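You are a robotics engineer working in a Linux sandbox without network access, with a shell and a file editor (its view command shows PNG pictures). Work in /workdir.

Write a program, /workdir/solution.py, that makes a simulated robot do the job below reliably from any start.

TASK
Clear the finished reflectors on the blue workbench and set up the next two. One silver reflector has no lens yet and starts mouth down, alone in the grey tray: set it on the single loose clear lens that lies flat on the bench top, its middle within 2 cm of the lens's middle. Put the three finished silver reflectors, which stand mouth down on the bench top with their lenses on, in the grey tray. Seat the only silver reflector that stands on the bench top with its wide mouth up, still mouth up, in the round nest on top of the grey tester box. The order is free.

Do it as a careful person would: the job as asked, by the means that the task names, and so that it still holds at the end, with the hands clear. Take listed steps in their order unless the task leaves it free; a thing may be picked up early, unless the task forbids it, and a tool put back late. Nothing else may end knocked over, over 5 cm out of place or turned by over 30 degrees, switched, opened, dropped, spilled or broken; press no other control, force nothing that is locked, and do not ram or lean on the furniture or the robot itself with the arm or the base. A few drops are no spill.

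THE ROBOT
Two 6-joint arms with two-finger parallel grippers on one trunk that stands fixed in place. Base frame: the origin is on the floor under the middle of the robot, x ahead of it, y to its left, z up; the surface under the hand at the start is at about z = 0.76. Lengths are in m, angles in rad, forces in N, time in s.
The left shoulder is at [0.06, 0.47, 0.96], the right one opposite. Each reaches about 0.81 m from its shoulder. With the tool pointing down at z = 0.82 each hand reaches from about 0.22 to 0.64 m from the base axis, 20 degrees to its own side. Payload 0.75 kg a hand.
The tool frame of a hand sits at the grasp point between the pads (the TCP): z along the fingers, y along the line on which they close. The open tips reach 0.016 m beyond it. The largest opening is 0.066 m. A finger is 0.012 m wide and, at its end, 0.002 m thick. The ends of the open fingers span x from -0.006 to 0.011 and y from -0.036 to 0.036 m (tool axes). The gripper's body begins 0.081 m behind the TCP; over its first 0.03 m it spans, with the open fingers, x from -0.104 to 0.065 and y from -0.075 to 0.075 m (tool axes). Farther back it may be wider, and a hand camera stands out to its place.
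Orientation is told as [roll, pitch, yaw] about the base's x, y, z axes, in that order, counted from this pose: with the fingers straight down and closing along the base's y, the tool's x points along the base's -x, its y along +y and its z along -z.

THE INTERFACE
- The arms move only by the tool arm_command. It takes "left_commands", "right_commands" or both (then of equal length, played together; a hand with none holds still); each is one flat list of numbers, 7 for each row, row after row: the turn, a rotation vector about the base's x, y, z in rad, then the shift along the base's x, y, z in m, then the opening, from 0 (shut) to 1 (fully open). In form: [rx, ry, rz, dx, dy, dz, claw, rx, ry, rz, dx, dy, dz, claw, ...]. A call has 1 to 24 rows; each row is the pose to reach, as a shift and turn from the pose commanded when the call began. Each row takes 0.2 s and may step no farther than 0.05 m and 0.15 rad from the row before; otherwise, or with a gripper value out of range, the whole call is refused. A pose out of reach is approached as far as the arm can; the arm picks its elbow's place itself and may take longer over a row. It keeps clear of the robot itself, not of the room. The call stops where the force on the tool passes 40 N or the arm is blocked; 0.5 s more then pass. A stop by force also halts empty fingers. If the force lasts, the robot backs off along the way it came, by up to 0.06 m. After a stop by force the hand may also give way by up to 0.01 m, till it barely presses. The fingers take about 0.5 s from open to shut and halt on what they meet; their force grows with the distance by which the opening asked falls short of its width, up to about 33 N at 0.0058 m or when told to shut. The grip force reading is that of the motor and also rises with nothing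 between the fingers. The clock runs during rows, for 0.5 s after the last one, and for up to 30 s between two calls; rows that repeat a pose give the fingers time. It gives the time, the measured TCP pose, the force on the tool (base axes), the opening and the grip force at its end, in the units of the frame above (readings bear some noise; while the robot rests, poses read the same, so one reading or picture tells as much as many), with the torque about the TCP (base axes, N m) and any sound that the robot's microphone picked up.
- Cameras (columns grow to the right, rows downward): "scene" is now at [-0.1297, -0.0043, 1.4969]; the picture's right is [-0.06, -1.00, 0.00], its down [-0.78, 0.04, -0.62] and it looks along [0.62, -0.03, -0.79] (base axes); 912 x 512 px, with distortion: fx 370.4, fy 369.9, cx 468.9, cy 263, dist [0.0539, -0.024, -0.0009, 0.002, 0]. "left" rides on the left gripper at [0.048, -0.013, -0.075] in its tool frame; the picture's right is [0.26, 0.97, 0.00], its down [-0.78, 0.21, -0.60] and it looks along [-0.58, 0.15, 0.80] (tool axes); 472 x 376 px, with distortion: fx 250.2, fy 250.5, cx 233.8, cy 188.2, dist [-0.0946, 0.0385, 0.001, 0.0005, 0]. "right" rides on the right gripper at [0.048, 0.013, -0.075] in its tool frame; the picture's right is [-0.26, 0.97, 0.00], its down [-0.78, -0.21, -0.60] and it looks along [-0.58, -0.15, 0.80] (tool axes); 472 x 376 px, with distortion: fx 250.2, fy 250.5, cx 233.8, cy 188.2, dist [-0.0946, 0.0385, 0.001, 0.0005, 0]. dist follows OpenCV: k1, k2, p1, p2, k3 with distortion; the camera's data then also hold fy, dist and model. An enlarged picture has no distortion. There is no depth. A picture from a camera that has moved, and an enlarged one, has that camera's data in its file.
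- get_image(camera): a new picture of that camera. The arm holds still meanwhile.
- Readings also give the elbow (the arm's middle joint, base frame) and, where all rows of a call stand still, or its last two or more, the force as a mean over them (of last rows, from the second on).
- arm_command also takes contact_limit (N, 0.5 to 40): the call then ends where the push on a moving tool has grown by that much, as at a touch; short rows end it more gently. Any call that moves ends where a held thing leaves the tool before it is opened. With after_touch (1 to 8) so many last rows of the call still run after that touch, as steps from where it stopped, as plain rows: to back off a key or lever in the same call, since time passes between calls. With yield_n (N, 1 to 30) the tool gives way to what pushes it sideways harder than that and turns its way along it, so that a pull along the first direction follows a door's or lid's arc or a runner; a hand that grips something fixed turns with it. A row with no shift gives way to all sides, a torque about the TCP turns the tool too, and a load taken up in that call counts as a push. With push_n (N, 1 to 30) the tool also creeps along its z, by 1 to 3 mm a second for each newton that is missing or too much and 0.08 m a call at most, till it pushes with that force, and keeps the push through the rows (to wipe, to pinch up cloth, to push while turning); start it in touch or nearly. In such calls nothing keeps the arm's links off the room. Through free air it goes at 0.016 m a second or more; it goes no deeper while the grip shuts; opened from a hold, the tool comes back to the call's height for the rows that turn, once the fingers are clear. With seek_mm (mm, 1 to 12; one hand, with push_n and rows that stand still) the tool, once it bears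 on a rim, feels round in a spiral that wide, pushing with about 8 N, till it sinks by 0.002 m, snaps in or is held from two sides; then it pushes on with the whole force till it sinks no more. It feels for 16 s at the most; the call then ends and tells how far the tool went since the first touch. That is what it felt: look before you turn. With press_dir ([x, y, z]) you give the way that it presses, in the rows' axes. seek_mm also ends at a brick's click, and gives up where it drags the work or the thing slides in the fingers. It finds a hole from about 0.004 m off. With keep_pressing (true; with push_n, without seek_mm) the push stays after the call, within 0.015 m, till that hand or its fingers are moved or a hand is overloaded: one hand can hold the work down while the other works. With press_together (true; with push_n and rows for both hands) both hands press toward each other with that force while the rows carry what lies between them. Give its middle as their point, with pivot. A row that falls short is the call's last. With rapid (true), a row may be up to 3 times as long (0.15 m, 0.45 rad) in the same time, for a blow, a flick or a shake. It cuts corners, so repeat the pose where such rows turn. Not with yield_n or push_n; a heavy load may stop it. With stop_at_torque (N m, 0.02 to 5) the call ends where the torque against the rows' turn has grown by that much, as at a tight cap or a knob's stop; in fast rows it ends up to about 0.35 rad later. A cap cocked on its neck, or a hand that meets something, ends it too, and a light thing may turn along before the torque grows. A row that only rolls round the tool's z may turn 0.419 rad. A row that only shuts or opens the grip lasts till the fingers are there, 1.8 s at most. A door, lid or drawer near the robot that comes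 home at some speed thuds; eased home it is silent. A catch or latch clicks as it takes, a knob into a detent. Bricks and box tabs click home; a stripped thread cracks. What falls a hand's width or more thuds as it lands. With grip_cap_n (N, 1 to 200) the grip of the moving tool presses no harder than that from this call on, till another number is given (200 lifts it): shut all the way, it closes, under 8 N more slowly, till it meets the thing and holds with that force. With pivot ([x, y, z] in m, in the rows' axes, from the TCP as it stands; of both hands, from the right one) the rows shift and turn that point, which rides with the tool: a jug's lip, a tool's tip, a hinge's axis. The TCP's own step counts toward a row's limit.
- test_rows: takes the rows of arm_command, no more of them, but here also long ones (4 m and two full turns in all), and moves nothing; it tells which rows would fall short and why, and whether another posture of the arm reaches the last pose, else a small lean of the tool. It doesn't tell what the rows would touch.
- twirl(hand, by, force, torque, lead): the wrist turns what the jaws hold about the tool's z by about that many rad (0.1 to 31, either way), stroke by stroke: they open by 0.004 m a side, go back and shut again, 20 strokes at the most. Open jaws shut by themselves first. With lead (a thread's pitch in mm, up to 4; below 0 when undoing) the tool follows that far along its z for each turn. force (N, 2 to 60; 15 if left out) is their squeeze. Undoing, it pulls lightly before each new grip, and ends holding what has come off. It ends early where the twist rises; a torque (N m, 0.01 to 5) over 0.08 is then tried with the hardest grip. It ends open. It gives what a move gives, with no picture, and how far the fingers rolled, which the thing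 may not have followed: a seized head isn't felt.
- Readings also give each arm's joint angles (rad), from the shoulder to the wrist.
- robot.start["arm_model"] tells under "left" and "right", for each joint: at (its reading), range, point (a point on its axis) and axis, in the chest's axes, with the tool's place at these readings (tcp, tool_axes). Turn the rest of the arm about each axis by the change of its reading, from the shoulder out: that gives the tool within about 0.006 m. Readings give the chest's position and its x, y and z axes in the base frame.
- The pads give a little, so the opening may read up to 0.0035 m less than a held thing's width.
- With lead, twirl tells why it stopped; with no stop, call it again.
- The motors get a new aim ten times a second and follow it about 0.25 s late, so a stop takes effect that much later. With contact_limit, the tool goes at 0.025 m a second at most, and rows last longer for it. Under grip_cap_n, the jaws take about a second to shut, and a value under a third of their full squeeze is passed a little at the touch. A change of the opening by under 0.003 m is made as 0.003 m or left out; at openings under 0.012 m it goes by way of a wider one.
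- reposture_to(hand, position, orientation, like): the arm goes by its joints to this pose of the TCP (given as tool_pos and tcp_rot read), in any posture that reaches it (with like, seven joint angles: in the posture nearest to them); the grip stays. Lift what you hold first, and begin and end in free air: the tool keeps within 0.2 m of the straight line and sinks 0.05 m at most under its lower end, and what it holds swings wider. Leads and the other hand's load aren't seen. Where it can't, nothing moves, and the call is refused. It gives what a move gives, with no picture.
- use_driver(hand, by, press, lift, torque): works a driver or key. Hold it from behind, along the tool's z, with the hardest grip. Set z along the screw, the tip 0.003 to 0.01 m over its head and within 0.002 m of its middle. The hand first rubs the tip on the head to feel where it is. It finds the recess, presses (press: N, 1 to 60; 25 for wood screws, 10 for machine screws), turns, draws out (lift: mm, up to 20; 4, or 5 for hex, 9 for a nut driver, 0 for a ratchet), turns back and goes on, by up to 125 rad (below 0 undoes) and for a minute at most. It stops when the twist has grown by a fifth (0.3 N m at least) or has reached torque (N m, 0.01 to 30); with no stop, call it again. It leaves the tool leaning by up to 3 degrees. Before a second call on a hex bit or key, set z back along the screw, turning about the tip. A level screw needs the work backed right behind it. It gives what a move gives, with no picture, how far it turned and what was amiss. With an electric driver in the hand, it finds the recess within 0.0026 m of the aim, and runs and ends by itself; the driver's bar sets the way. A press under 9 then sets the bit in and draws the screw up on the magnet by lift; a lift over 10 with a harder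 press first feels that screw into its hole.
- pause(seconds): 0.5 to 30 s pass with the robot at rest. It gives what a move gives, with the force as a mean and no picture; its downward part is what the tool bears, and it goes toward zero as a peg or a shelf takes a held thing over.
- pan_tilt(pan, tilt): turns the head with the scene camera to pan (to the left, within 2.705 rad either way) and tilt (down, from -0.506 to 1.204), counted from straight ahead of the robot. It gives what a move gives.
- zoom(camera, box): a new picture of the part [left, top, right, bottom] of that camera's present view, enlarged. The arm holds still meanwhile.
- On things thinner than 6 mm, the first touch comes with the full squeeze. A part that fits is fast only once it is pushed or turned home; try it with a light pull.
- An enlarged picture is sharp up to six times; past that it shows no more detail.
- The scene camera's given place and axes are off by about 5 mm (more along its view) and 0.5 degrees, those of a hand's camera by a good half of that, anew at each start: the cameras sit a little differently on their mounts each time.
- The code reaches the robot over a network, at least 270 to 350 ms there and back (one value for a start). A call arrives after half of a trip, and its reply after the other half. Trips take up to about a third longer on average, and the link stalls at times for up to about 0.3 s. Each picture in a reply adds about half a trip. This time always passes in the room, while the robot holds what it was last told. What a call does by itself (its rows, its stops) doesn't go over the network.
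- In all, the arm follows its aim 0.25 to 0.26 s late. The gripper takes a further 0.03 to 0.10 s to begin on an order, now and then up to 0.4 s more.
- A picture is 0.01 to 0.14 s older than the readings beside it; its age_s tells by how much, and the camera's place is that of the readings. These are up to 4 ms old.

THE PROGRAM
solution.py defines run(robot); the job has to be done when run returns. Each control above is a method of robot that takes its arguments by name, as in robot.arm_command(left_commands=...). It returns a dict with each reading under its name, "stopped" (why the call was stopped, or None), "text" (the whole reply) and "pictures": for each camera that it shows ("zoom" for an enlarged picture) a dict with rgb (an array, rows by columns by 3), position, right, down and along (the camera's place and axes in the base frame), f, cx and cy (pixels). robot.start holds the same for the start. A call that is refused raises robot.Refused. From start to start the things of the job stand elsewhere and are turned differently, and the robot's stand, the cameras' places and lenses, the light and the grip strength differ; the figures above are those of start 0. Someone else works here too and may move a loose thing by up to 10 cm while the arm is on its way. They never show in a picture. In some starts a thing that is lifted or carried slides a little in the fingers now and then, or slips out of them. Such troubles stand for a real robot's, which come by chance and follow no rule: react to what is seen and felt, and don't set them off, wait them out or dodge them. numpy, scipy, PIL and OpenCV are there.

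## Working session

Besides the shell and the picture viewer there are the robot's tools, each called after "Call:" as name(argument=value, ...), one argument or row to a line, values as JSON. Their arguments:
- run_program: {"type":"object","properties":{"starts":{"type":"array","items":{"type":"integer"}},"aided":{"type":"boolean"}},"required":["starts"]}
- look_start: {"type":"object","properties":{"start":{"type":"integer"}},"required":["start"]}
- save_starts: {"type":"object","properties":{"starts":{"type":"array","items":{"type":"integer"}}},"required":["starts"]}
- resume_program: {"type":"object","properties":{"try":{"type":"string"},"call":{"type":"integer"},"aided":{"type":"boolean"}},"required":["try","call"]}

Start 0 reads:
t: 0.0
left_tool_pos: [0.3842, 0.1647, 0.96]
left_tcp_rot: [0.009, 0.01, 0.0]
left_ft_force: [-0.5, 0.3, -0.1]
left_ft_torque: [0.04, 0.03, -0.01]
left_width: 0.066
left_gripper_force: 0.0
left_joint angles: [0.754, 0.335, 0.0, 1.45, 0.002, 1.37, 0.754]
left_elbow: [0.173, 0.3641, 1.2241]
right_tool_pos: [0.2744, -0.0946, 1.0531]
right_tcp_rot: [-0.012, 0.007, -0.002]
right_ft_force: [0.7, 0.4, -0.1]
right_ft_torque: [-0.02, 0.02, -0.02]
right_width: 0.066
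right_gripper_force: 0.1
right_joint angles: [1.052, 0.265, 0.0, 1.243, 0.0, 1.649, 1.054]
right_elbow: [0.1271, -0.352, 1.2341]
chest position: [-0.0002, -0.0, 0.9599]
chest axes: [[1.0, -0.0002, 0.0], [0.0002, 1.0, 0.0], [0.0, 0.0, 1.0]]
head pan, tilt: [-0.056, 0.904]
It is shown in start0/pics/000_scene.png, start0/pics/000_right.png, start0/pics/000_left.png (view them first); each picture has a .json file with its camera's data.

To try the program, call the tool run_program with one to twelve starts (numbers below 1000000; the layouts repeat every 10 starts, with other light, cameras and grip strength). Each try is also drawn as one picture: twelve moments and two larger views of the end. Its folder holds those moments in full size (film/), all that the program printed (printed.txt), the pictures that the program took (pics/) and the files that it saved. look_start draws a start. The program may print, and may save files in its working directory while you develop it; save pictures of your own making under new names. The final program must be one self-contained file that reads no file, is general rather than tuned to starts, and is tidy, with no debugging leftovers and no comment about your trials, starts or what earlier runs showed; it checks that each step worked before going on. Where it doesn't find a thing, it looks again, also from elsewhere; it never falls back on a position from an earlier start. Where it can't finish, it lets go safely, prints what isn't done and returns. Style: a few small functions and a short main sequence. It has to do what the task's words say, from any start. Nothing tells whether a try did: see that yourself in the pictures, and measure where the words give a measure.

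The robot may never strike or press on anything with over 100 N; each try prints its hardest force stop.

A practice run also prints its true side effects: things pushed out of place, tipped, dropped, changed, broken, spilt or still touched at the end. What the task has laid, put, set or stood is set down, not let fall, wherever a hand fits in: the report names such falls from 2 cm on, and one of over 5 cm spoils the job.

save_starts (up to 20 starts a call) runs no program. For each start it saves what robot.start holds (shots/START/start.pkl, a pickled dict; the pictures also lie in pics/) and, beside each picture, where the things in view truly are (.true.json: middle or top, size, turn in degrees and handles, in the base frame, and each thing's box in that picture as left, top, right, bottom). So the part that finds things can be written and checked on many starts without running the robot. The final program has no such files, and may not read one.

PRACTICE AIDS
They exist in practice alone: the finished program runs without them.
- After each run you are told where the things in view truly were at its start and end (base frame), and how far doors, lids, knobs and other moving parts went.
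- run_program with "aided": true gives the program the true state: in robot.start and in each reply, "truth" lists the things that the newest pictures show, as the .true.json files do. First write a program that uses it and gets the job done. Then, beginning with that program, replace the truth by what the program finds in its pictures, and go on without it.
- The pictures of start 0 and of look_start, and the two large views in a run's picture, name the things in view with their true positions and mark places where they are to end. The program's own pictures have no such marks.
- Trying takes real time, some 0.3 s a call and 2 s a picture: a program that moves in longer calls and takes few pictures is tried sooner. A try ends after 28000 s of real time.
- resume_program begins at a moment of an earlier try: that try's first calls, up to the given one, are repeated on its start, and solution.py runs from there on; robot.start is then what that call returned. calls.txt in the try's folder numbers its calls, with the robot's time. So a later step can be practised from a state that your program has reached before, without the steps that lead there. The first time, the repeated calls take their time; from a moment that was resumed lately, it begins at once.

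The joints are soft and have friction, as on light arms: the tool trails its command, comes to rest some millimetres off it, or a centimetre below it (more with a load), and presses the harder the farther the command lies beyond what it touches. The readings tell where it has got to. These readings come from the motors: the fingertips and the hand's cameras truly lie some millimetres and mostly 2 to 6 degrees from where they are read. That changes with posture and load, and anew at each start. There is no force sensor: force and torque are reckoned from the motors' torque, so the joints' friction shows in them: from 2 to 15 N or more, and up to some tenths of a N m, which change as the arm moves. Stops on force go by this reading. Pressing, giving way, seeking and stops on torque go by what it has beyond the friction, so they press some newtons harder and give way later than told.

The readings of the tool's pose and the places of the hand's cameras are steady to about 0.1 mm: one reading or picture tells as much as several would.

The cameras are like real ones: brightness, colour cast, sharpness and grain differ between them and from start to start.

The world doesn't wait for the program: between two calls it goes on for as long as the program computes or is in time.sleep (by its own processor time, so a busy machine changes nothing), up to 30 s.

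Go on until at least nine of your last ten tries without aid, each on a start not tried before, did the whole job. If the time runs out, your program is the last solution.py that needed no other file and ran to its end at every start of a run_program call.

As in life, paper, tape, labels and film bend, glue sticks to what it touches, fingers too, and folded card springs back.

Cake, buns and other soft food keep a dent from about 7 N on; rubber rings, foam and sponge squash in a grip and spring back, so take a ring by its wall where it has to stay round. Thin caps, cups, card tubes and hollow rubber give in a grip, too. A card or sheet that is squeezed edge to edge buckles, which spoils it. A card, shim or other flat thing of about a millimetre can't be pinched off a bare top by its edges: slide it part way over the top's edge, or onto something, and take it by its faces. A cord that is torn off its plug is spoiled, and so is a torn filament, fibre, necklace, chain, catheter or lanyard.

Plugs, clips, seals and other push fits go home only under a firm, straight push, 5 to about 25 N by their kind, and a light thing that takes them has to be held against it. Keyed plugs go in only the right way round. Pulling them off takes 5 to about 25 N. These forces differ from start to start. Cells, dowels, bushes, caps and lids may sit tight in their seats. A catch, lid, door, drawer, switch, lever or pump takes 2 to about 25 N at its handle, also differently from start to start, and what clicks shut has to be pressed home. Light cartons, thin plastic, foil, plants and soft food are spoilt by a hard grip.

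```bash
cd /workdir; ls -laR . | head -50; for f in start0/pics/*.json; do echo $f; cat $f; echo; done; nproc; python3 -c "import cv2, scipy, numpy; print(cv2.__version__, scipy.__version__, numpy.__version__)"
```

```text
.:
total 16
drwxr-xr-x  4 agent agent 4096 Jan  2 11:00 .
drwxr-xr-x 22 root  root  4096 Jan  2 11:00 ..
drwxr-xr-x  2 agent agent 4096 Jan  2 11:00 pics
drwxr-xr-x  3 agent agent 4096 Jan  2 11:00 start0

./pics:
total 8
drwxr-xr-x 2 agent agent 4096 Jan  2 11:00 .
drwxr-xr-x 4 agent agent 4096 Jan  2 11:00 ..

./start0:
total 12
drwxr-xr-x 3 agent agent 4096 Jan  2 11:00 .
drwxr-xr-x 4 agent agent 4096 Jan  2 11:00 ..
drwxr-xr-x 2 agent agent 4096 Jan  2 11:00 pics

./start0/pics:
total 1132
drwxr-xr-x 2 agent agent   4096 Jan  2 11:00 .
drwxr-xr-x 3 agent agent   4096 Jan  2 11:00 ..
-rw-r--r-- 1 agent agent    273 Jan  1  1970 000_left.json
-rw-r--r-- 1 agent agent 237290 Jan  1  1970 000_left.png
-rw-r--r-- 1 agent agent    273 Jan  1  1970 000_right.json
-rw-r--r-- 1 agent agent 255000 Jan  1  1970 000_right.png
-rw-r--r-- 1 agent agent    276 Jan  1  1970 000_scene.json
-rw-r--r-- 1 agent agent 641057 Jan  1  1970 000_scene.png
start0/pics/000_left.json
{"position": [0.3369, 0.1508, 1.0365], "right": [-0.2545, 0.9671, 0.0097], "down": [0.783, 0.2001, 0.589], "along": [0.5676, 0.1575, -0.8081], "f": 250.2, "cx": 233.8, "cy": 188.2, "fy": 250.5, "dist": [-0.0946, 0.0385, 0.001, 0.0005, 0], "model": "radial", "age_s": 0.038}
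start0/pics/000_right.json
{"position": [0.2271, -0.0812, 1.1273], "right": [0.259, 0.9657, -0.0158], "down": [0.78, -0.1995, 0.5931], "along": [0.5696, -0.166, -0.805], "f": 250.2, "cx": 233.8, "cy": 188.2, "fy": 250.5, "dist": [-0.0946, 0.0385, 0.001, 0.0005, 0], "model": "radial", "age_s": 0.046}
start0/pics/000_scene.json
{"position": [-0.1297, -0.0043, 1.4969], "right": [-0.0564, -0.9984, 0.0], "down": [-0.7849, 0.0444, -0.618], "along": [0.617, -0.0349, -0.7862], "f": 370.4, "cx": 468.9, "cy": 263.0, "fy": 369.9, "dist": [0.0539, -0.024, -0.0009, 0.002, 0], "model": "radial", "age_s": 0.045}
2
4.12.0 1.16.1 2.3.5
```

View /workdir/start0/pics/000_scene.png

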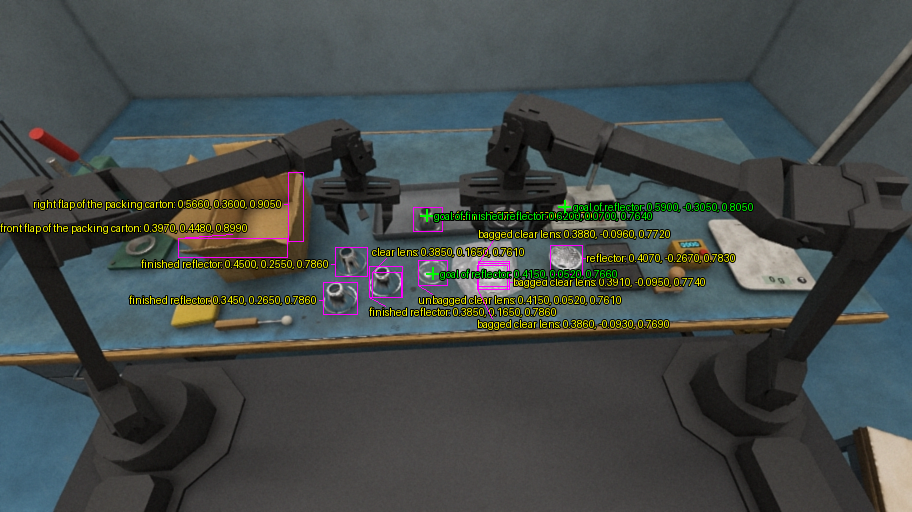

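View /workdir/start0/pics/000_right.png

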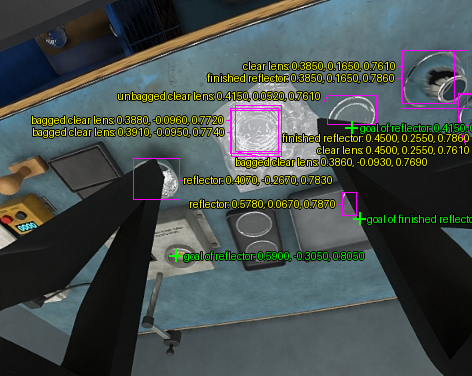

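View /workdir/start0/pics/000_left.png

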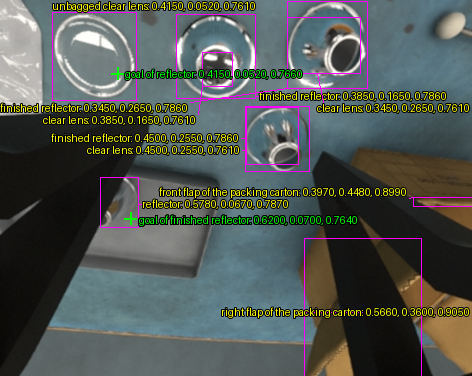

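Call:
save_starts(
  starts=[0,1,2,3,4,5,6,7,8,9,10,11,12,13,14,15,16,17,18,19],
)

```text
shots/0: start.pkl, pics/000_scene.true.json, pics/000_right.true.json, pics/000_left.true.json
shots/1: start.pkl, pics/000_scene.true.json, pics/000_right.true.json, pics/000_left.true.json
shots/2: start.pkl, pics/000_scene.true.json, pics/000_right.true.json, pics/000_left.true.json
shots/3: start.pkl, pics/000_scene.true.json, pics/000_right.true.json, pics/000_left.true.json
shots/4: start.pkl, pics/000_scene.true.json, pics/000_right.true.json, pics/000_left.true.json
shots/5: start.pkl, pics/000_scene.true.json, pics/000_right.true.json, pics/000_left.true.json
shots/6: start.pkl, pics/000_scene.true.json, pics/000_right.true.json, pics/000_left.true.json
shots/7: start.pkl, pics/000_scene.true.json, pics/000_right.true.json, pics/000_left.true.json
shots/8: start.pkl, pics/000_scene.true.json, pics/000_right.true.json, pics/000_left.true.json
shots/9: start.pkl, pics/000_scene.true.json, pics/000_right.true.json, pics/000_left.true.json
shots/10: start.pkl, pics/000_scene.true.json, pics/000_right.true.json, pics/000_left.true.json
shots/11: start.pkl, pics/000_scene.true.json, pics/000_right.true.json, pics/000_left.true.json
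shots/12: start.pkl, pics/000_scene.true.json, pics/000_right.true.json, pics/000_left.true.json
shots/13: start.pkl, pics/000_scene.true.json, pics/000_right.true.json, pics/000_left.true.json
shots/14: start.pkl, pics/000_scene.true.json, pics/000_right.true.json, pics/000_left.true.json
shots/15: start.pkl, pics/000_scene.true.json, pics/000_right.true.json, pics/000_left.true.json
shots/16: start.pkl, pics/000_scene.true.json, pics/000_right.true.json, pics/000_left.true.json
shots/17: start.pkl, pics/000_scene.true.json, pics/000_right.true.json, pics/000_left.true.json
shots/18: start.pkl, pics/000_scene.true.json, pics/000_right.true.json, pics/000_left.true.json
shots/19: start.pkl, pics/000_scene.true.json, pics/000_right.true.json, pics/000_left.true.json
```

```bash
cd /workdir; ls -R shots/0; cat shots/0/pics/000_scene.true.json; echo; python3 -c "
import pickle
s=pickle.load(open('shots/0/start.pkl','rb'))
for k,v in s.items():
    if k=='pictures':
        for c,p in v.items(): print(c,{a:(b if a!='rgb' else b.shape) for a,b in p.items()})
    else: print(k,':',v)
"
```

```text
shots/0:
pics
start.pkl

shots/0/pics:
000_left.json
000_left.png
000_left.true.json
000_right.json
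000_right.png
000_right.true.json
000_scene.json
000_scene.png
000_scene.true.json
{"time_s": 0.0, "things": [{"name": "reflector", "centre": [0.578, 0.067, 0.787], "size": [0.075, 0.073, 0.047], "yaw": -61.0, "tilt": 180, "foot_top_z": [0.764, 0.811], "box": [413, 207, 442, 231]}, {"name": "unbagged clear lens", "centre": [0.415, 0.052, 0.761], "size": [0.075, 0.075, 0.003], "yaw": -88.0, "tilt": 0, "foot_top_z": [0.76, 0.763], "box": [418, 260, 447, 285]}, {"name": "finished reflector", "centre": [0.385, 0.165, 0.786], "size": [0.075, 0.073, 0.047], "yaw": -90.0, "tilt": 180, "foot_top_z": [0.763, 0.81], "box": [369, 266, 402, 297]}, {"name": "grey work tray", "top": [0.62, 0.07, 0.764], "size": [0.264, 0.174], "yaw": -88.0}, {"name": "finished reflector", "centre": [0.45, 0.255, 0.786], "size": [0.075, 0.073, 0.047], "yaw": -50.0, "tilt": 180, "foot_top_z": [0.763, 0.81], "box": [335, 247, 367, 276]}, {"name": "finished reflector", "centre": [0.345, 0.265, 0.786], "size": [0.075, 0.073, 0.047], "yaw": -10.0, "tilt": 180, "foot_top_z": [0.763, 0.81], "box": [323, 282, 357, 314]}, {"name": "reflector", "centre": [0.407, -0.267, 0.783], "size": [0.075, 0.073, 0.047], "yaw": -97.0, "tilt": 0, "foot_top_z": [0.76, 0.807], "box": [550, 245, 582, 274]}, {"name": "tester nest", "top": [0.59, -0.305, 0.805], "size": [0.037, 0.037], "yaw": -90.0}, {"name": "clear lens", "centre": [0.385, 0.165, 0.761], "size": [0.075, 0.075, 0.003], "yaw": -90.0, "tilt": 180, "foot_top_z": [0.76, 0.763], "box": [372, 272, 401, 297]}, {"name": "clear lens", "centre": [0.345, 0.265, 0.761], "size": [0.075, 0.075, 0.003], "yaw": -10.0, "tilt": 180, "foot_top_z": [0.76, 0.763]}, {"name": "clear lens", "centre": [0.45, 0.255, 0.761], "size": [0.075, 0.075, 0.003], "yaw": -50.0, "tilt": 180, "foot_top_z":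 [0.76, 0.763]}, {"name": "right flap of the packing carton", "centre": [0.566, 0.36, 0.905], "handles": [[0.568, 0.345, 0.931]], "moves": "turns", "axis": [0.99, 0.14, 0.0], "pivot": [0.562, 0.383, 0.865], "now": 30.0, "shut_open": [-90.0, 120.0], "box": [288, 172, 303, 241]}, {"name": "front flap of the packing carton", "centre": [0.397, 0.448, 0.899], "handles": [[0.38, 0.446, 0.923]], "moves": "turns", "axis": [0.14, -0.99, 0.0], "pivot": [0.423, 0.452, 0.861], "now": 35.0, "shut_open": [-90.0, 120.0], "box": [178, 238, 287, 257]}, {"name": "bagged clear lens", "centre": [0.391, -0.095, 0.774], "size": [0.075, 0.075, 0.003], "yaw": -5.0, "tilt": 0, "foot_top_z": [0.773, 0.776], "box": [478, 261, 509, 286]}, {"name": "bagged clear lens", "centre": [0.388, -0.096, 0.772], "size": [0.075, 0.075, 0.003], "yaw": -22.0, "tilt": 0, "foot_top_z": [0.77, 0.773], "box": [478, 263, 509, 289]}, {"name": "bagged clear lens", "centre": [0.386, -0.093, 0.769], "size": [0.075, 0.075, 0.003], "yaw": -39.0, "tilt": 0, "foot_top_z": [0.768, 0.771], "box": [477, 265, 507, 289]}]}
stopped : None
text : t: 0.0
left_tool_pos: [0.3842, 0.1647, 0.96]
left_tcp_rot: [0.009, 0.01, 0.0]
left_ft_force: [-0.5, 0.3, -0.1]
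left_ft_torque: [0.04, 0.03, -0.01]
left_width: 0.066
left_gripper_force: 0.0
left_joint angles: [0.754, 0.335, 0.0, 1.45, 0.002, 1.37, 0.754]
left_elbow: [0.173, 0.3641, 1.2241]
right_tool_pos: [0.2744, -0.0946, 1.0531]
right_tcp_rot: [-0.012, 0.007, -0.002]
right_ft_force: [0.7, 0.4, -0.1]
right_ft_torque: [-0.02, 0.02, -0.02]
right_width: 0.066
right_gripper_force: 0.1
right_joint angles: [1.052, 0.265, 0.0, 1.243, 0.0, 1.649, 1.054]
right_elbow: [0.1271, -0.352, 1.2341]
chest position: [-0.0002, -0.0, 0.9599]
chest axes: [[1.0, -0.0002, 0.0], [0.0002, 1.0, 0.0], [0.0, 0.0, 1.0]]
head pan, tilt: [-0.056, 0.904]
t : 0.0
left_tool_pos : [0.3842, 0.1647, 0.96]
left_tcp_rot : [0.009, 0.01, 0.0]
left_ft_force : [-0.5, 0.3, -0.1]
left_ft_torque : [0.04, 0.03, -0.01]
left_width : 0.066
left_gripper_force : 0.0
left_joint angles : [0.754, 0.335, 0.0, 1.45, 0.002, 1.37, 0.754]
left_elbow : [0.173, 0.3641, 1.2241]
right_tool_pos : [0.2744, -0.0946, 1.0531]
right_tcp_rot : [-0.012, 0.007, -0.002]
right_ft_force : [0.7, 0.4, -0.1]
right_ft_torque : [-0.02, 0.02, -0.02]
right_width : 0.066
right_gripper_force : 0.1
right_joint angles : [1.052, 0.265, 0.0, 1.243, 0.0, 1.649, 1.054]
right_elbow : [0.1271, -0.352, 1.2341]
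chest position : [-0.0002, -0.0, 0.9599]
chest axes : [[1.0, -0.0002, 0.0], [0.0002, 1.0, 0.0], [0.0, 0.0, 1.0]]
head pan, tilt : [-0.056, 0.904]
scene {'position': array([-0.1297, -0.0043,  1.4969]), 'right': array([-0.0564, -0.9984,  0.    ]), 'down': array([-0.7849,  0.0444, -0.618 ]), 'along': array([ 0.617 , -0.0349, -0.7862]), 'f': 370.4, 'cx': 468.9, 'cy': 263.0, 'fy': 369.9, 'dist': array([ 0.0539, -0.024 , -0.0009,  0.002 ,  0.    ]), 'model': 'radial', 'age_s': 0.045, 'rgb': (512, 912, 3)}
right {'position': array([ 0.2271, -0.0812,  1.1273]), 'right': array([ 0.259 ,  0.9657, -0.0158]), 'down': array([ 0.78  , -0.1995,  0.5931]), 'along': array([ 0.5696, -0.166 , -0.805 ]), 'f': 250.2, 'cx': 233.8, 'cy': 188.2, 'fy': 250.5, 'dist': array([-0.0946,  0.0385,  0.001 ,  0.0005,  0.    ]), 'model': 'radial', 'age_s': 0.046, 'rgb': (376, 472, 3)}
left {'position': array([0.3369, 0.1508, 1.0365]), 'right': array([-0.2545,  0.9671,  0.0097]), 'down': array([0.783 , 0.2001, 0.589 ]), 'along': array([ 0.5676,  0.1575, -0.8081]), 'f': 250.2, 'cx': 233.8, 'cy': 188.2, 'fy': 250.5, 'dist': array([-0.0946,  0.0385,  0.001 ,  0.0005,  0.    ]), 'model': 'radial', 'age_s': 0.038, 'rgb': (376, 472, 3)}
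arm_model : {'left': {'at': [0.75468, 0.33493, 0.0, 1.45089, 0.00192, 1.36991, 0.75328], 'range': [[-3.05433, 3.05433], [-1.81514, 1.22173], [0.0, 0.0], [0.03491, 3.10669], [-3.05433, 3.05433], [-1.8326, 2.19911], [-3.05433, 3.05433]], 'point': [[0.06, 0.47, -0.0481], [0.06, 0.47, 0.0], [0.06, 0.47, 0.0], [0.1728, 0.3639, 0.2638], [0.3151, 0.2301, 0.2211], [0.3863, 0.1631, 0.1998], [0.3851, 0.164, 0.0951]], 'axis': [[0.0, 0.0, -1.0], [0.6851, 0.7285, 0.0], [0.0, 0.0, 0.0], [0.6851, 0.7285, 0.0], [-0.7117, 0.6693, 0.2133], [0.6848, 0.7287, -0.0018], [0.0115, -0.0083, 0.9999]], 'slides': [False, False, False, False, False, False, False], 'tcp': [0.3841, 0.1648, 0.0001], 'tool_axes': [[-0.9999, 0.0003, 0.0107], [0.0004, 1.0, 0.0083], [-0.0107, 0.0083, -0.9999]]}, 'right': {'at': [1.05226, 0.26494, 0.0, 1.24285, 0.00052, 1.64916, 1.05366], 'range': [[-3.05433, 3.05433], [-1.81514, 1.22173], [0.0, 0.0], [0.03491, 3.10669], [-3.05433, 3.05433], [-1.8326, 2.19911], [-3.05433, 3.05433]], 'point': [[0.06, -0.47, -0.048], [0.06, -0.47, 0.0], [0.06, -0.47, 0.0], [0.1274, -0.3519, 0.2739], [0.2263, -0.1785, 0.2865], [0.2758, -0.0918, 0.2928], [0.2749, -0.0932, 0.1881]], 'axis': [[0.0, 0.0, 1.0], [-0.8686, 0.4955, 0.0], [0.0, 0.0, 0.0], [-0.8686, 0.4955, 0.0], [0.4946, 0.8669, 0.0629], [-0.8686, 0.4955, 0.0006], [-0.0081, -0.0131, -0.9999]], 'slides': [False, False, False, False, False, False, False], 'tcp': [0.2742, -0.0944, 0.0931], 'tool_axes': [[-1.0, 0.0021, 0.0073], [0.002, 0.9999, -0.0131], [-0.0073, -0.0131, -0.9999]]}}
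```

View /workdir/shots/0/pics/000_scene.png

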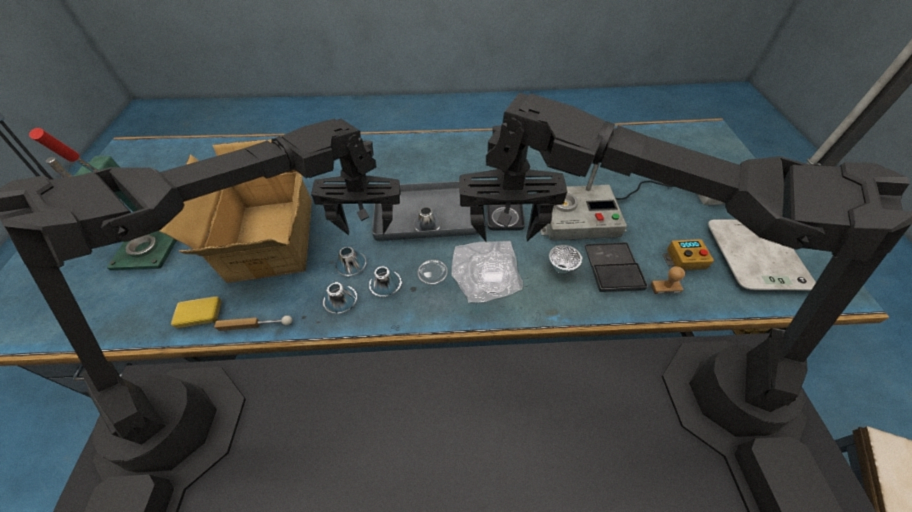

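```bash
cd /workdir; python3 -c "
import pickle,json
for i in range(20):
    s=pickle.load(open(f'shots/{i}/start.pkl','rb'))
    print('---',i,s['left_tool_pos'],s['right_tool_pos'],s['chest position'],s['head pan, tilt'], s['pictures']['scene']['position'], s['pictures']['scene']['f'],s['pictures']['left']['f'])
    seen={}
    for c in ['scene','left','right']:
        for t in json.load(open(f'shots/{i}/pics/000_{c}.true.json'))['things']:
            key=(t['name'],tuple(t.get('centre',t.get('top'))))
            seen[key]=t
    for k,t in sorted(seen.items()):
        if k[0] in('clear lens',): continue
        if i<10 or k[0] in ('reflector','tester nest'): print('   ',k,t.get('yaw'),t.get('tilt'),t.get('size'))
"
python3 -c "
from PIL import Image
import os
os.makedirs('/workdir/v',exist_ok=True)
for k in range(2):
    W=Image.new('RGB',(1500,5*300))
    for i in range(10):
        im=Image.open(f'/workdir/shots/{i+10*k}/pics/000_scene.png').crop((80,90,830,390))
        W.paste(im,((i%2)*750,(i//2)*300))
    W.save(f'/workdir/v/all{k}.png')
"
```

```text
--- 0 [0.3842, 0.1647, 0.96] [0.2744, -0.0946, 1.0531] [-0.0002, -0.0, 0.9599] [-0.056, 0.904] [-0.1297 -0.0043  1.4969] 370.4 250.2
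    ('bagged clear lens', (0.386, -0.093, 0.769)) -39.0 0 [0.075, 0.075, 0.003]
    ('bagged clear lens', (0.388, -0.096, 0.772)) -22.0 0 [0.075, 0.075, 0.003]
    ('bagged clear lens', (0.391, -0.095, 0.774)) -5.0 0 [0.075, 0.075, 0.003]
    ('finished reflector', (0.345, 0.265, 0.786)) -10.0 180 [0.075, 0.073, 0.047]
    ('finished reflector', (0.385, 0.165, 0.786)) -90.0 180 [0.075, 0.073, 0.047]
    ('finished reflector', (0.45, 0.255, 0.786)) -50.0 180 [0.075, 0.073, 0.047]
    ('front flap of the packing carton', (0.397, 0.448, 0.899)) None None None
    ('grey work tray', (0.62, 0.07, 0.764)) -88.0 None [0.264, 0.174]
    ('reflector', (0.407, -0.267, 0.783)) -97.0 0 [0.075, 0.073, 0.047]
    ('reflector', (0.578, 0.067, 0.787)) -61.0 180 [0.075, 0.073, 0.047]
    ('right flap of the packing carton', (0.566, 0.36, 0.905)) None None None
    ('tester nest', (0.59, -0.305, 0.805)) -90.0 None [0.037, 0.037]
    ('unbagged clear lens', (0.415, 0.052, 0.761)) -88.0 0 [0.075, 0.075, 0.003]
--- 1 [0.3223, 0.1478, 1.0441] [0.2664, -0.1154, 1.0793] [-0.0001, -0.0001, 0.9601] [0.188, 0.927] [-0.1321  0.0142  1.4952] 362.0 250.2
    ('bagged clear lens', (0.383, -0.095, 0.767)) -56.0 0 [0.075, 0.075, 0.003]
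    ('bagged clear lens', (0.386, -0.093, 0.769)) -39.0 0 [0.075, 0.075, 0.003]
    ('bagged clear lens', (0.388, -0.096, 0.772)) -22.0 0 [0.075, 0.075, 0.003]
    ('bagged clear lens', (0.391, -0.095, 0.774)) -5.0 0 [0.075, 0.075, 0.003]
    ('finished reflector', (0.345, 0.265, 0.786)) -10.0 180 [0.075, 0.073, 0.047]
    ('finished reflector', (0.385, 0.165, 0.786)) -90.0 180 [0.075, 0.073, 0.047]
    ('finished reflector', (0.45, 0.255, 0.786)) -50.0 180 [0.075, 0.073, 0.047]
    ('front flap of the packing carton', (0.397, 0.449, 0.899)) None None None
    ('grey work tray', (0.62, 0.07, 0.764)) -88.0 None [0.264, 0.174]
    ('reflector', (0.424, -0.249, 0.783)) -76.0 0 [0.075, 0.073, 0.047]
    ('reflector', (0.578, 0.067, 0.787)) -61.0 180 [0.075, 0.073, 0.047]
    ('tester nest', (0.59, -0.305, 0.805)) -90.0 None [0.037, 0.037]
    ('unbagged clear lens', (0.465, 0.085, 0.761)) -90.0 0 [0.075, 0.075, 0.003]
--- 2 [0.3599, 0.2139, 1.0205] [0.3336, -0.1191, 1.0156] [-0.0, 0.0001, 0.9599] [0.019, 0.946] [-0.132   0.0015  1.4938] 367.5 250.2
    ('bagged clear lens', (0.379, -0.093, 0.762)) -90.0 0 [0.075, 0.075, 0.003]
    ('bagged clear lens', (0.381, -0.092, 0.764)) -73.0 0 [0.075, 0.075, 0.003]
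    ('bagged clear lens', (0.383, -0.095, 0.767)) -56.0 0 [0.075, 0.075, 0.003]
    ('bagged clear lens', (0.386, -0.093, 0.769)) -39.0 0 [0.075, 0.075, 0.003]
    ('bagged clear lens', (0.388, -0.096, 0.772)) -22.0 0 [0.075, 0.075, 0.003]
    ('bagged clear lens', (0.391, -0.095, 0.774)) -5.0 0 [0.075, 0.075, 0.003]
    ('finished reflector', (0.345, 0.265, 0.786)) -10.0 180 [0.075, 0.073, 0.047]
    ('finished reflector', (0.385, 0.165, 0.786)) -90.0 180 [0.075, 0.073, 0.047]
    ('finished reflector', (0.45, 0.255, 0.786)) -50.0 180 [0.075, 0.073, 0.047]
    ('front flap of the packing carton', (0.397, 0.449, 0.899)) None None None
    ('grey work tray', (0.62, 0.07, 0.764)) -88.0 None [0.264, 0.174]
    ('reflector', (0.454, -0.277, 0.783)) 164.0 0 [0.075, 0.073, 0.047]
    ('reflector', (0.578, 0.067, 0.787)) -61.0 180 [0.075, 0.073, 0.047]
    ('tester nest', (0.59, -0.305, 0.805)) -90.0 None [0.037, 0.037]
    ('unbagged clear lens', (0.338, 0.066, 0.761)) 70.0 0 [0.075, 0.075, 0.003]
--- 3 [0.3499, 0.2303, 1.083] [0.3374, -0.1078, 1.0071] [0.0, 0.0002, 0.96] [0.047, 0.77] [-0.1225  0.004   1.5079] 410.8 250.2
    ('bagged clear lens', (0.379, -0.093, 0.762)) -90.0 0 [0.075, 0.075, 0.003]
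    ('bagged clear lens', (0.381, -0.092, 0.764)) -73.0 0 [0.075, 0.075, 0.003]
    ('bagged clear lens', (0.383, -0.095, 0.767)) -56.0 0 [0.075, 0.075, 0.003]
    ('bagged clear lens', (0.386, -0.093, 0.769)) -39.0 0 [0.075, 0.075, 0.003]
    ('bagged clear lens', (0.388, -0.096, 0.772)) -22.0 0 [0.075, 0.075, 0.003]
    ('bagged clear lens', (0.391, -0.095, 0.774)) -5.0 0 [0.075, 0.075, 0.003]
    ('finished reflector', (0.345, 0.265, 0.786)) -10.0 180 [0.075, 0.073, 0.047]
    ('finished reflector', (0.385, 0.165, 0.786)) -90.0 180 [0.075, 0.073, 0.047]
    ('finished reflector', (0.45, 0.255, 0.786)) -50.0 180 [0.075, 0.073, 0.047]
    ('front flap of the packing carton', (0.397, 0.448, 0.899)) None None None
    ('grey work tray', (0.62, 0.07, 0.764)) -88.0 None [0.264, 0.174]
    ('lens bag', (0.404, -0.084, 0.77)) None None None
    ('reflector', (0.417, -0.235, 0.783)) 160.0 0 [0.075, 0.073, 0.047]
    ('reflector', (0.578, 0.067, 0.787)) -61.0 180 [0.075, 0.073, 0.047]
    ('tester nest', (0.59, -0.305, 0.805)) -90.0 None [0.037, 0.037]
    ('unbagged clear lens', (0.429, 0.064, 0.761)) 90.0 0 [0.075, 0.075, 0.003]
--- 4 [0.3556, 0.2194, 1.0057] [0.28, -0.0768, 1.0807] [0.0, 0.0, 0.96] [-0.117, 0.929] [-0.1315 -0.009   1.4951] 364.0 250.2
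    ('bagged clear lens', (0.386, -0.093, 0.769)) -39.0 0 [0.075, 0.075, 0.003]
    ('bagged clear lens', (0.388, -0.096, 0.772)) -22.0 0 [0.075, 0.075, 0.003]
    ('bagged clear lens', (0.391, -0.095, 0.774)) -5.0 0 [0.075, 0.075, 0.003]
    ('finished reflector', (0.345, 0.265, 0.786)) -10.0 180 [0.075, 0.073, 0.047]
    ('finished reflector', (0.385, 0.165, 0.786)) -90.0 180 [0.075, 0.073, 0.047]
    ('finished reflector', (0.45, 0.255, 0.786)) -50.0 180 [0.075, 0.073, 0.047]
    ('front flap of the packing carton', (0.397, 0.449, 0.899)) None None None
    ('grey work tray', (0.62, 0.07, 0.764)) -88.0 None [0.264, 0.174]
    ('reflector', (0.363, -0.249, 0.783)) 51.0 0 [0.075, 0.073, 0.047]
    ('reflector', (0.578, 0.067, 0.787)) -61.0 180 [0.075, 0.073, 0.047]
    ('right flap of the packing carton', (0.565, 0.36, 0.905)) None None None
    ('tester nest', (0.59, -0.305, 0.805)) -90.0 None [0.037, 0.037]
    ('unbagged clear lens', (0.44, 0.063, 0.761)) 67.0 0 [0.075, 0.075, 0.003]
--- 5 [0.3769, 0.1818, 1.0125] [0.3426, -0.0893, 1.004] [0.0001, 0.0001, 0.9601] [-0.213, 0.955] [-0.1343 -0.0157  1.4931] 418.5 250.2
    ('bagged clear lens', (0.379, -0.093, 0.762)) -90.0 0 [0.075, 0.075, 0.003]
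    ('bagged clear lens', (0.381, -0.092, 0.764)) -73.0 0 [0.075, 0.075, 0.003]
    ('bagged clear lens', (0.383, -0.095, 0.767)) -56.0 0 [0.075, 0.075, 0.003]
    ('bagged clear lens', (0.386, -0.093, 0.769)) -39.0 0 [0.075, 0.075, 0.003]
    ('bagged clear lens', (0.388, -0.096, 0.772)) -22.0 0 [0.075, 0.075, 0.003]
    ('bagged clear lens', (0.391, -0.095, 0.774)) -5.0 0 [0.075, 0.075, 0.003]
    ('finished reflector', (0.345, 0.265, 0.786)) -10.0 180 [0.075, 0.073, 0.047]
    ('finished reflector', (0.385, 0.165, 0.786)) -90.0 180 [0.075, 0.073, 0.047]
    ('finished reflector', (0.45, 0.255, 0.786)) -50.0 180 [0.075, 0.073, 0.047]
    ('grey work tray', (0.62, 0.07, 0.764)) -88.0 None [0.264, 0.174]
    ('lens bag', (0.404, -0.084, 0.77)) None None None
    ('reflector', (0.383, -0.274, 0.783)) 81.0 0 [0.075, 0.073, 0.047]
    ('reflector', (0.578, 0.067, 0.787)) -61.0 180 [0.075, 0.073, 0.047]
    ('tester nest', (0.59, -0.305, 0.805)) -90.0 None [0.037, 0.037]
    ('unbagged clear lens', (0.465, 0.085, 0.761)) -90.0 0 [0.075, 0.075, 0.003]
--- 6 [0.3535, 0.2232, 1.0441] [0.28, -0.0748, 1.0561] [-0.0, -0.0, 0.9601] [-0.122, 1.044] [-0.1388 -0.0083  1.4867] 347.5 250.2
    ('bagged clear lens', (0.386, -0.093, 0.769)) -39.0 0 [0.075, 0.075, 0.003]
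    ('bagged clear lens', (0.388, -0.096, 0.772)) -22.0 0 [0.075, 0.075, 0.003]
    ('bagged clear lens', (0.391, -0.095, 0.774)) -5.0 0 [0.075, 0.075, 0.003]
    ('finished reflector', (0.345, 0.265, 0.786)) -10.0 180 [0.075, 0.073, 0.047]
    ('finished reflector', (0.385, 0.165, 0.786)) -90.0 180 [0.075, 0.073, 0.047]
    ('finished reflector', (0.45, 0.255, 0.786)) -50.0 180 [0.075, 0.073, 0.047]
    ('front flap of the packing carton', (0.397, 0.448, 0.899)) None None None
    ('grey work tray', (0.62, 0.07, 0.764)) -88.0 None [0.264, 0.174]
    ('reflector', (0.45, -0.221, 0.783)) -99.0 0 [0.075, 0.073, 0.047]
    ('reflector', (0.578, 0.067, 0.787)) -61.0 180 [0.075, 0.073, 0.047]
    ('right flap of the packing carton', (0.566, 0.36, 0.905)) None None None
    ('tester nest', (0.59, -0.305, 0.805)) -90.0 None [0.037, 0.037]
    ('unbagged clear lens', (0.446, 0.057, 0.761)) 155.0 0 [0.075, 0.075, 0.003]
--- 7 [0.3072, 0.1766, 1.0751] [0.2822, -0.0692, 1.0546] [0.0001, 0.0, 0.9601] [0.126, 0.887] [-0.1291  0.0099  1.4984] 358.9 250.2
    ('bagged clear lens', (0.379, -0.093, 0.762)) -90.0 0 [0.075, 0.075, 0.003]
    ('bagged clear lens', (0.381, -0.092, 0.764)) -73.0 0 [0.075, 0.075, 0.003]
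    ('bagged clear lens', (0.383, -0.095, 0.767)) -56.0 0 [0.075, 0.075, 0.003]
    ('bagged clear lens', (0.386, -0.093, 0.769)) -39.0 0 [0.075, 0.075, 0.003]
    ('bagged clear lens', (0.388, -0.096, 0.772)) -22.0 0 [0.075, 0.075, 0.003]
    ('bagged clear lens', (0.391, -0.095, 0.774)) -5.0 0 [0.075, 0.075, 0.003]
    ('finished reflector', (0.345, 0.265, 0.786)) -10.0 180 [0.075, 0.073, 0.047]
    ('finished reflector', (0.385, 0.165, 0.786)) -90.0 180 [0.075, 0.073, 0.047]
    ('finished reflector', (0.45, 0.255, 0.786)) -50.0 180 [0.075, 0.073, 0.047]
    ('grey work tray', (0.62, 0.07, 0.764)) -88.0 None [0.264, 0.174]
    ('lens bag', (0.404, -0.084, 0.77)) None None None
    ('reflector', (0.453, -0.267, 0.783)) -130.0 0 [0.075, 0.073, 0.047]
    ('reflector', (0.578, 0.067, 0.787)) -61.0 180 [0.075, 0.073, 0.047]
    ('tester nest', (0.59, -0.305, 0.805)) -90.0 None [0.037, 0.037]
    ('unbagged clear lens', (0.465, 0.085, 0.761)) -90.0 0 [0.075, 0.075, 0.003]
--- 8 [0.3534, 0.2247, 1.0545] [0.2776, -0.0839, 1.0461] [0.0001, 0.0, 0.9599] [0.298, 0.958] [-0.136   0.0219  1.4929] 364.5 250.2
    ('bagged clear lens', (0.381, -0.092, 0.764)) -73.0 0 [0.075, 0.075, 0.003]
    ('bagged clear lens', (0.383, -0.095, 0.767)) -56.0 0 [0.075, 0.075, 0.003]
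    ('bagged clear lens', (0.386, -0.093, 0.769)) -39.0 0 [0.075, 0.075, 0.003]
    ('bagged clear lens', (0.388, -0.096, 0.772)) -22.0 0 [0.075, 0.075, 0.003]
    ('bagged clear lens', (0.391, -0.095, 0.774)) -5.0 0 [0.075, 0.075, 0.003]
    ('finished reflector', (0.345, 0.265, 0.786)) -10.0 180 [0.075, 0.073, 0.047]
    ('finished reflector', (0.385, 0.165, 0.786)) -90.0 180 [0.075, 0.073, 0.047]
    ('finished reflector', (0.45, 0.255, 0.786)) -50.0 180 [0.075, 0.073, 0.047]
    ('front flap of the packing carton', (0.397, 0.448, 0.899)) None None None
    ('grey work tray', (0.62, 0.07, 0.764)) -88.0 None [0.264, 0.174]
    ('reflector', (0.47, -0.222, 0.783)) 78.0 0 [0.075, 0.073, 0.047]
    ('reflector', (0.578, 0.067, 0.787)) -61.0 180 [0.075, 0.073, 0.047]
    ('right flap of the packing carton', (0.566, 0.36, 0.905)) None None None
    ('tester nest', (0.59, -0.305, 0.805)) -90.0 None [0.037, 0.037]
    ('unbagged clear lens', (0.456, 0.065, 0.761)) -3.0 0 [0.075, 0.075, 0.003]
--- 9 [0.3005, 0.1872, 1.0898] [0.2653, -0.1162, 1.0871] [-0.0001, 0.0001, 0.9598] [-0.218, 0.778] [-0.1249 -0.0182  1.507 ] 338.1 250.2
    ('bagged clear lens', (0.381, -0.092, 0.764)) -73.0 0 [0.075, 0.075, 0.003]
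    ('bagged clear lens', (0.383, -0.095, 0.767)) -56.0 0 [0.075, 0.075, 0.003]
    ('bagged clear lens', (0.386, -0.093, 0.769)) -39.0 0 [0.075, 0.075, 0.003]
    ('bagged clear lens', (0.388, -0.096, 0.772)) -22.0 0 [0.075, 0.075, 0.003]
    ('bagged clear lens', (0.391, -0.095, 0.774)) -5.0 0 [0.075, 0.075, 0.003]
    ('finished reflector', (0.345, 0.265, 0.786)) -10.0 180 [0.075, 0.073, 0.047]
    ('finished reflector', (0.385, 0.165, 0.786)) -90.0 180 [0.075, 0.073, 0.047]
    ('finished reflector', (0.45, 0.255, 0.786)) -50.0 180 [0.075, 0.073, 0.047]
    ('front flap of the packing carton', (0.397, 0.449, 0.899)) None None None
    ('grey work tray', (0.62, 0.07, 0.764)) -88.0 None [0.264, 0.174]
    ('reflector', (0.321, -0.268, 0.783)) -32.0 0 [0.075, 0.073, 0.047]
    ('reflector', (0.578, 0.067, 0.787)) -61.0 180 [0.075, 0.073, 0.047]
    ('tester nest', (0.59, -0.305, 0.805)) -90.0 None [0.037, 0.037]
    ('unbagged clear lens', (0.387, 0.062, 0.761)) 37.0 0 [0.075, 0.075, 0.003]
--- 10 [0.3515, 0.2278, 1.0715] [0.2807, -0.0722, 1.0448] [-0.0, -0.0002, 0.96] [0.141, 0.684] [-0.1196  0.0124  1.5152] 361.4 250.2
    ('reflector', (0.407, -0.267, 0.783)) -96.0 0 [0.075, 0.073, 0.047]
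    ('reflector', (0.578, 0.067, 0.787)) -61.0 180 [0.075, 0.073, 0.047]
    ('tester nest', (0.59, -0.305, 0.805)) -90.0 None [0.037, 0.037]
--- 11 [0.3799, 0.2486, 1.0262] [0.3328, -0.121, 1.0319] [0.0001, 0.0002, 0.9599] [-0.206, 0.888] [-0.1303 -0.016   1.4982] 369.6 250.2
    ('reflector', (0.424, -0.249, 0.783)) -76.0 0 [0.075, 0.073, 0.047]
    ('reflector', (0.578, 0.067, 0.787)) -61.0 180 [0.075, 0.073, 0.047]
    ('tester nest', (0.59, -0.305, 0.805)) -90.0 None [0.037, 0.037]
--- 12 [0.3279, 0.1346, 1.0251] [0.3443, -0.0809, 0.9875] [0.0001, 0.0002, 0.9601] [0.291, 0.763] [-0.1257  0.0244  1.5084] 370.4 250.2
    ('reflector', (0.454, -0.277, 0.783)) 164.0 0 [0.075, 0.073, 0.047]
    ('reflector', (0.578, 0.067, 0.787)) -61.0 180 [0.075, 0.073, 0.047]
    ('tester nest', (0.59, -0.305, 0.805)) -90.0 None [0.037, 0.037]
--- 13 [0.3475, 0.2332, 1.0267] [0.2793, -0.0794, 1.0654] [0.0001, 0.0, 0.96] [0.281, 0.859] [-0.1301  0.0222  1.5006] 335.8 250.2
    ('reflector', (0.417, -0.235, 0.783)) 160.0 0 [0.075, 0.073, 0.047]
    ('reflector', (0.578, 0.067, 0.787)) -61.0 180 [0.075, 0.073, 0.047]
    ('tester nest', (0.59, -0.305, 0.805)) -90.0 None [0.037, 0.037]
--- 14 [0.3092, 0.173, 1.0638] [0.3318, -0.1237, 0.9913] [-0.0, -0.0001, 0.96] [0.291, 1.035] [-0.1406  0.0199  1.4873] 381.0 250.2
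    ('reflector', (0.363, -0.249, 0.783)) 51.0 0 [0.075, 0.073, 0.047]
    ('reflector', (0.578, 0.067, 0.787)) -61.0 180 [0.075, 0.073, 0.047]
    ('tester nest', (0.59, -0.305, 0.805)) -90.0 None [0.037, 0.037]
--- 15 [0.3722, 0.1916, 1.016] [0.3281, -0.1341, 1.0155] [-0.0, 0.0001, 0.96] [-0.188, 1.086] [-0.1424 -0.0124  1.4839] 342.8 250.2
    ('reflector', (0.383, -0.274, 0.783)) 81.0 0 [0.075, 0.073, 0.047]
    ('reflector', (0.578, 0.067, 0.787)) -61.0 180 [0.075, 0.073, 0.047]
    ('tester nest', (0.59, -0.305, 0.805)) -90.0 None [0.037, 0.037]
--- 16 [0.3205, 0.15, 1.014] [0.3341, -0.1158, 0.9977] [-0.0001, 0.0, 0.9601] [-0.051, 1.047] [-0.1386 -0.0034  1.4865] 364.9 250.2
    ('reflector', (0.45, -0.221, 0.783)) -99.0 0 [0.075, 0.073, 0.047]
    ('reflector', (0.578, 0.067, 0.787)) -61.0 180 [0.075, 0.073, 0.047]
    ('tester nest', (0.59, -0.305, 0.805)) -90.0 None [0.037, 0.037]
--- 17 [0.3056, 0.1795, 1.0682] [0.2793, -0.08, 1.0768] [0.0001, -0.0, 0.96] [0.319, 1.026] [-0.1407  0.022   1.488 ] 345.2 250.2
    ('reflector', (0.453, -0.267, 0.783)) -130.0 0 [0.075, 0.073, 0.047]
    ('reflector', (0.578, 0.067, 0.787)) -61.0 180 [0.075, 0.073, 0.047]
    ('tester nest', (0.59, -0.305, 0.805)) -90.0 None [0.037, 0.037]
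--- 18 [0.3234, 0.1446, 1.0088] [0.2817, -0.0708, 1.0823] [-0.0, 0.0001, 0.9599] [0.269, 0.817] [-0.1277  0.0219  1.504 ] 411.4 250.2
    ('reflector', (0.47, -0.222, 0.783)) 78.0 0 [0.075, 0.073, 0.047]
    ('reflector', (0.578, 0.067, 0.787)) -61.0 180 [0.075, 0.073, 0.047]
    ('tester nest', (0.59, -0.305, 0.805)) -90.0 None [0.037, 0.037]
--- 19 [0.3504, 0.2283, 1.0795] [0.3421, -0.0898, 1.0049] [-0.0002, -0.0001, 0.96] [0.105, 0.756] [-0.1222  0.009   1.509 ] 333.9 250.2
    ('reflector', (0.321, -0.268, 0.783)) -32.0 0 [0.075, 0.073, 0.047]
    ('reflector', (0.578, 0.067, 0.787)) -61.0 180 [0.075, 0.073, 0.047]
    ('tester nest', (0.59, -0.305, 0.805)) -90.0 None [0.037, 0.037]
```

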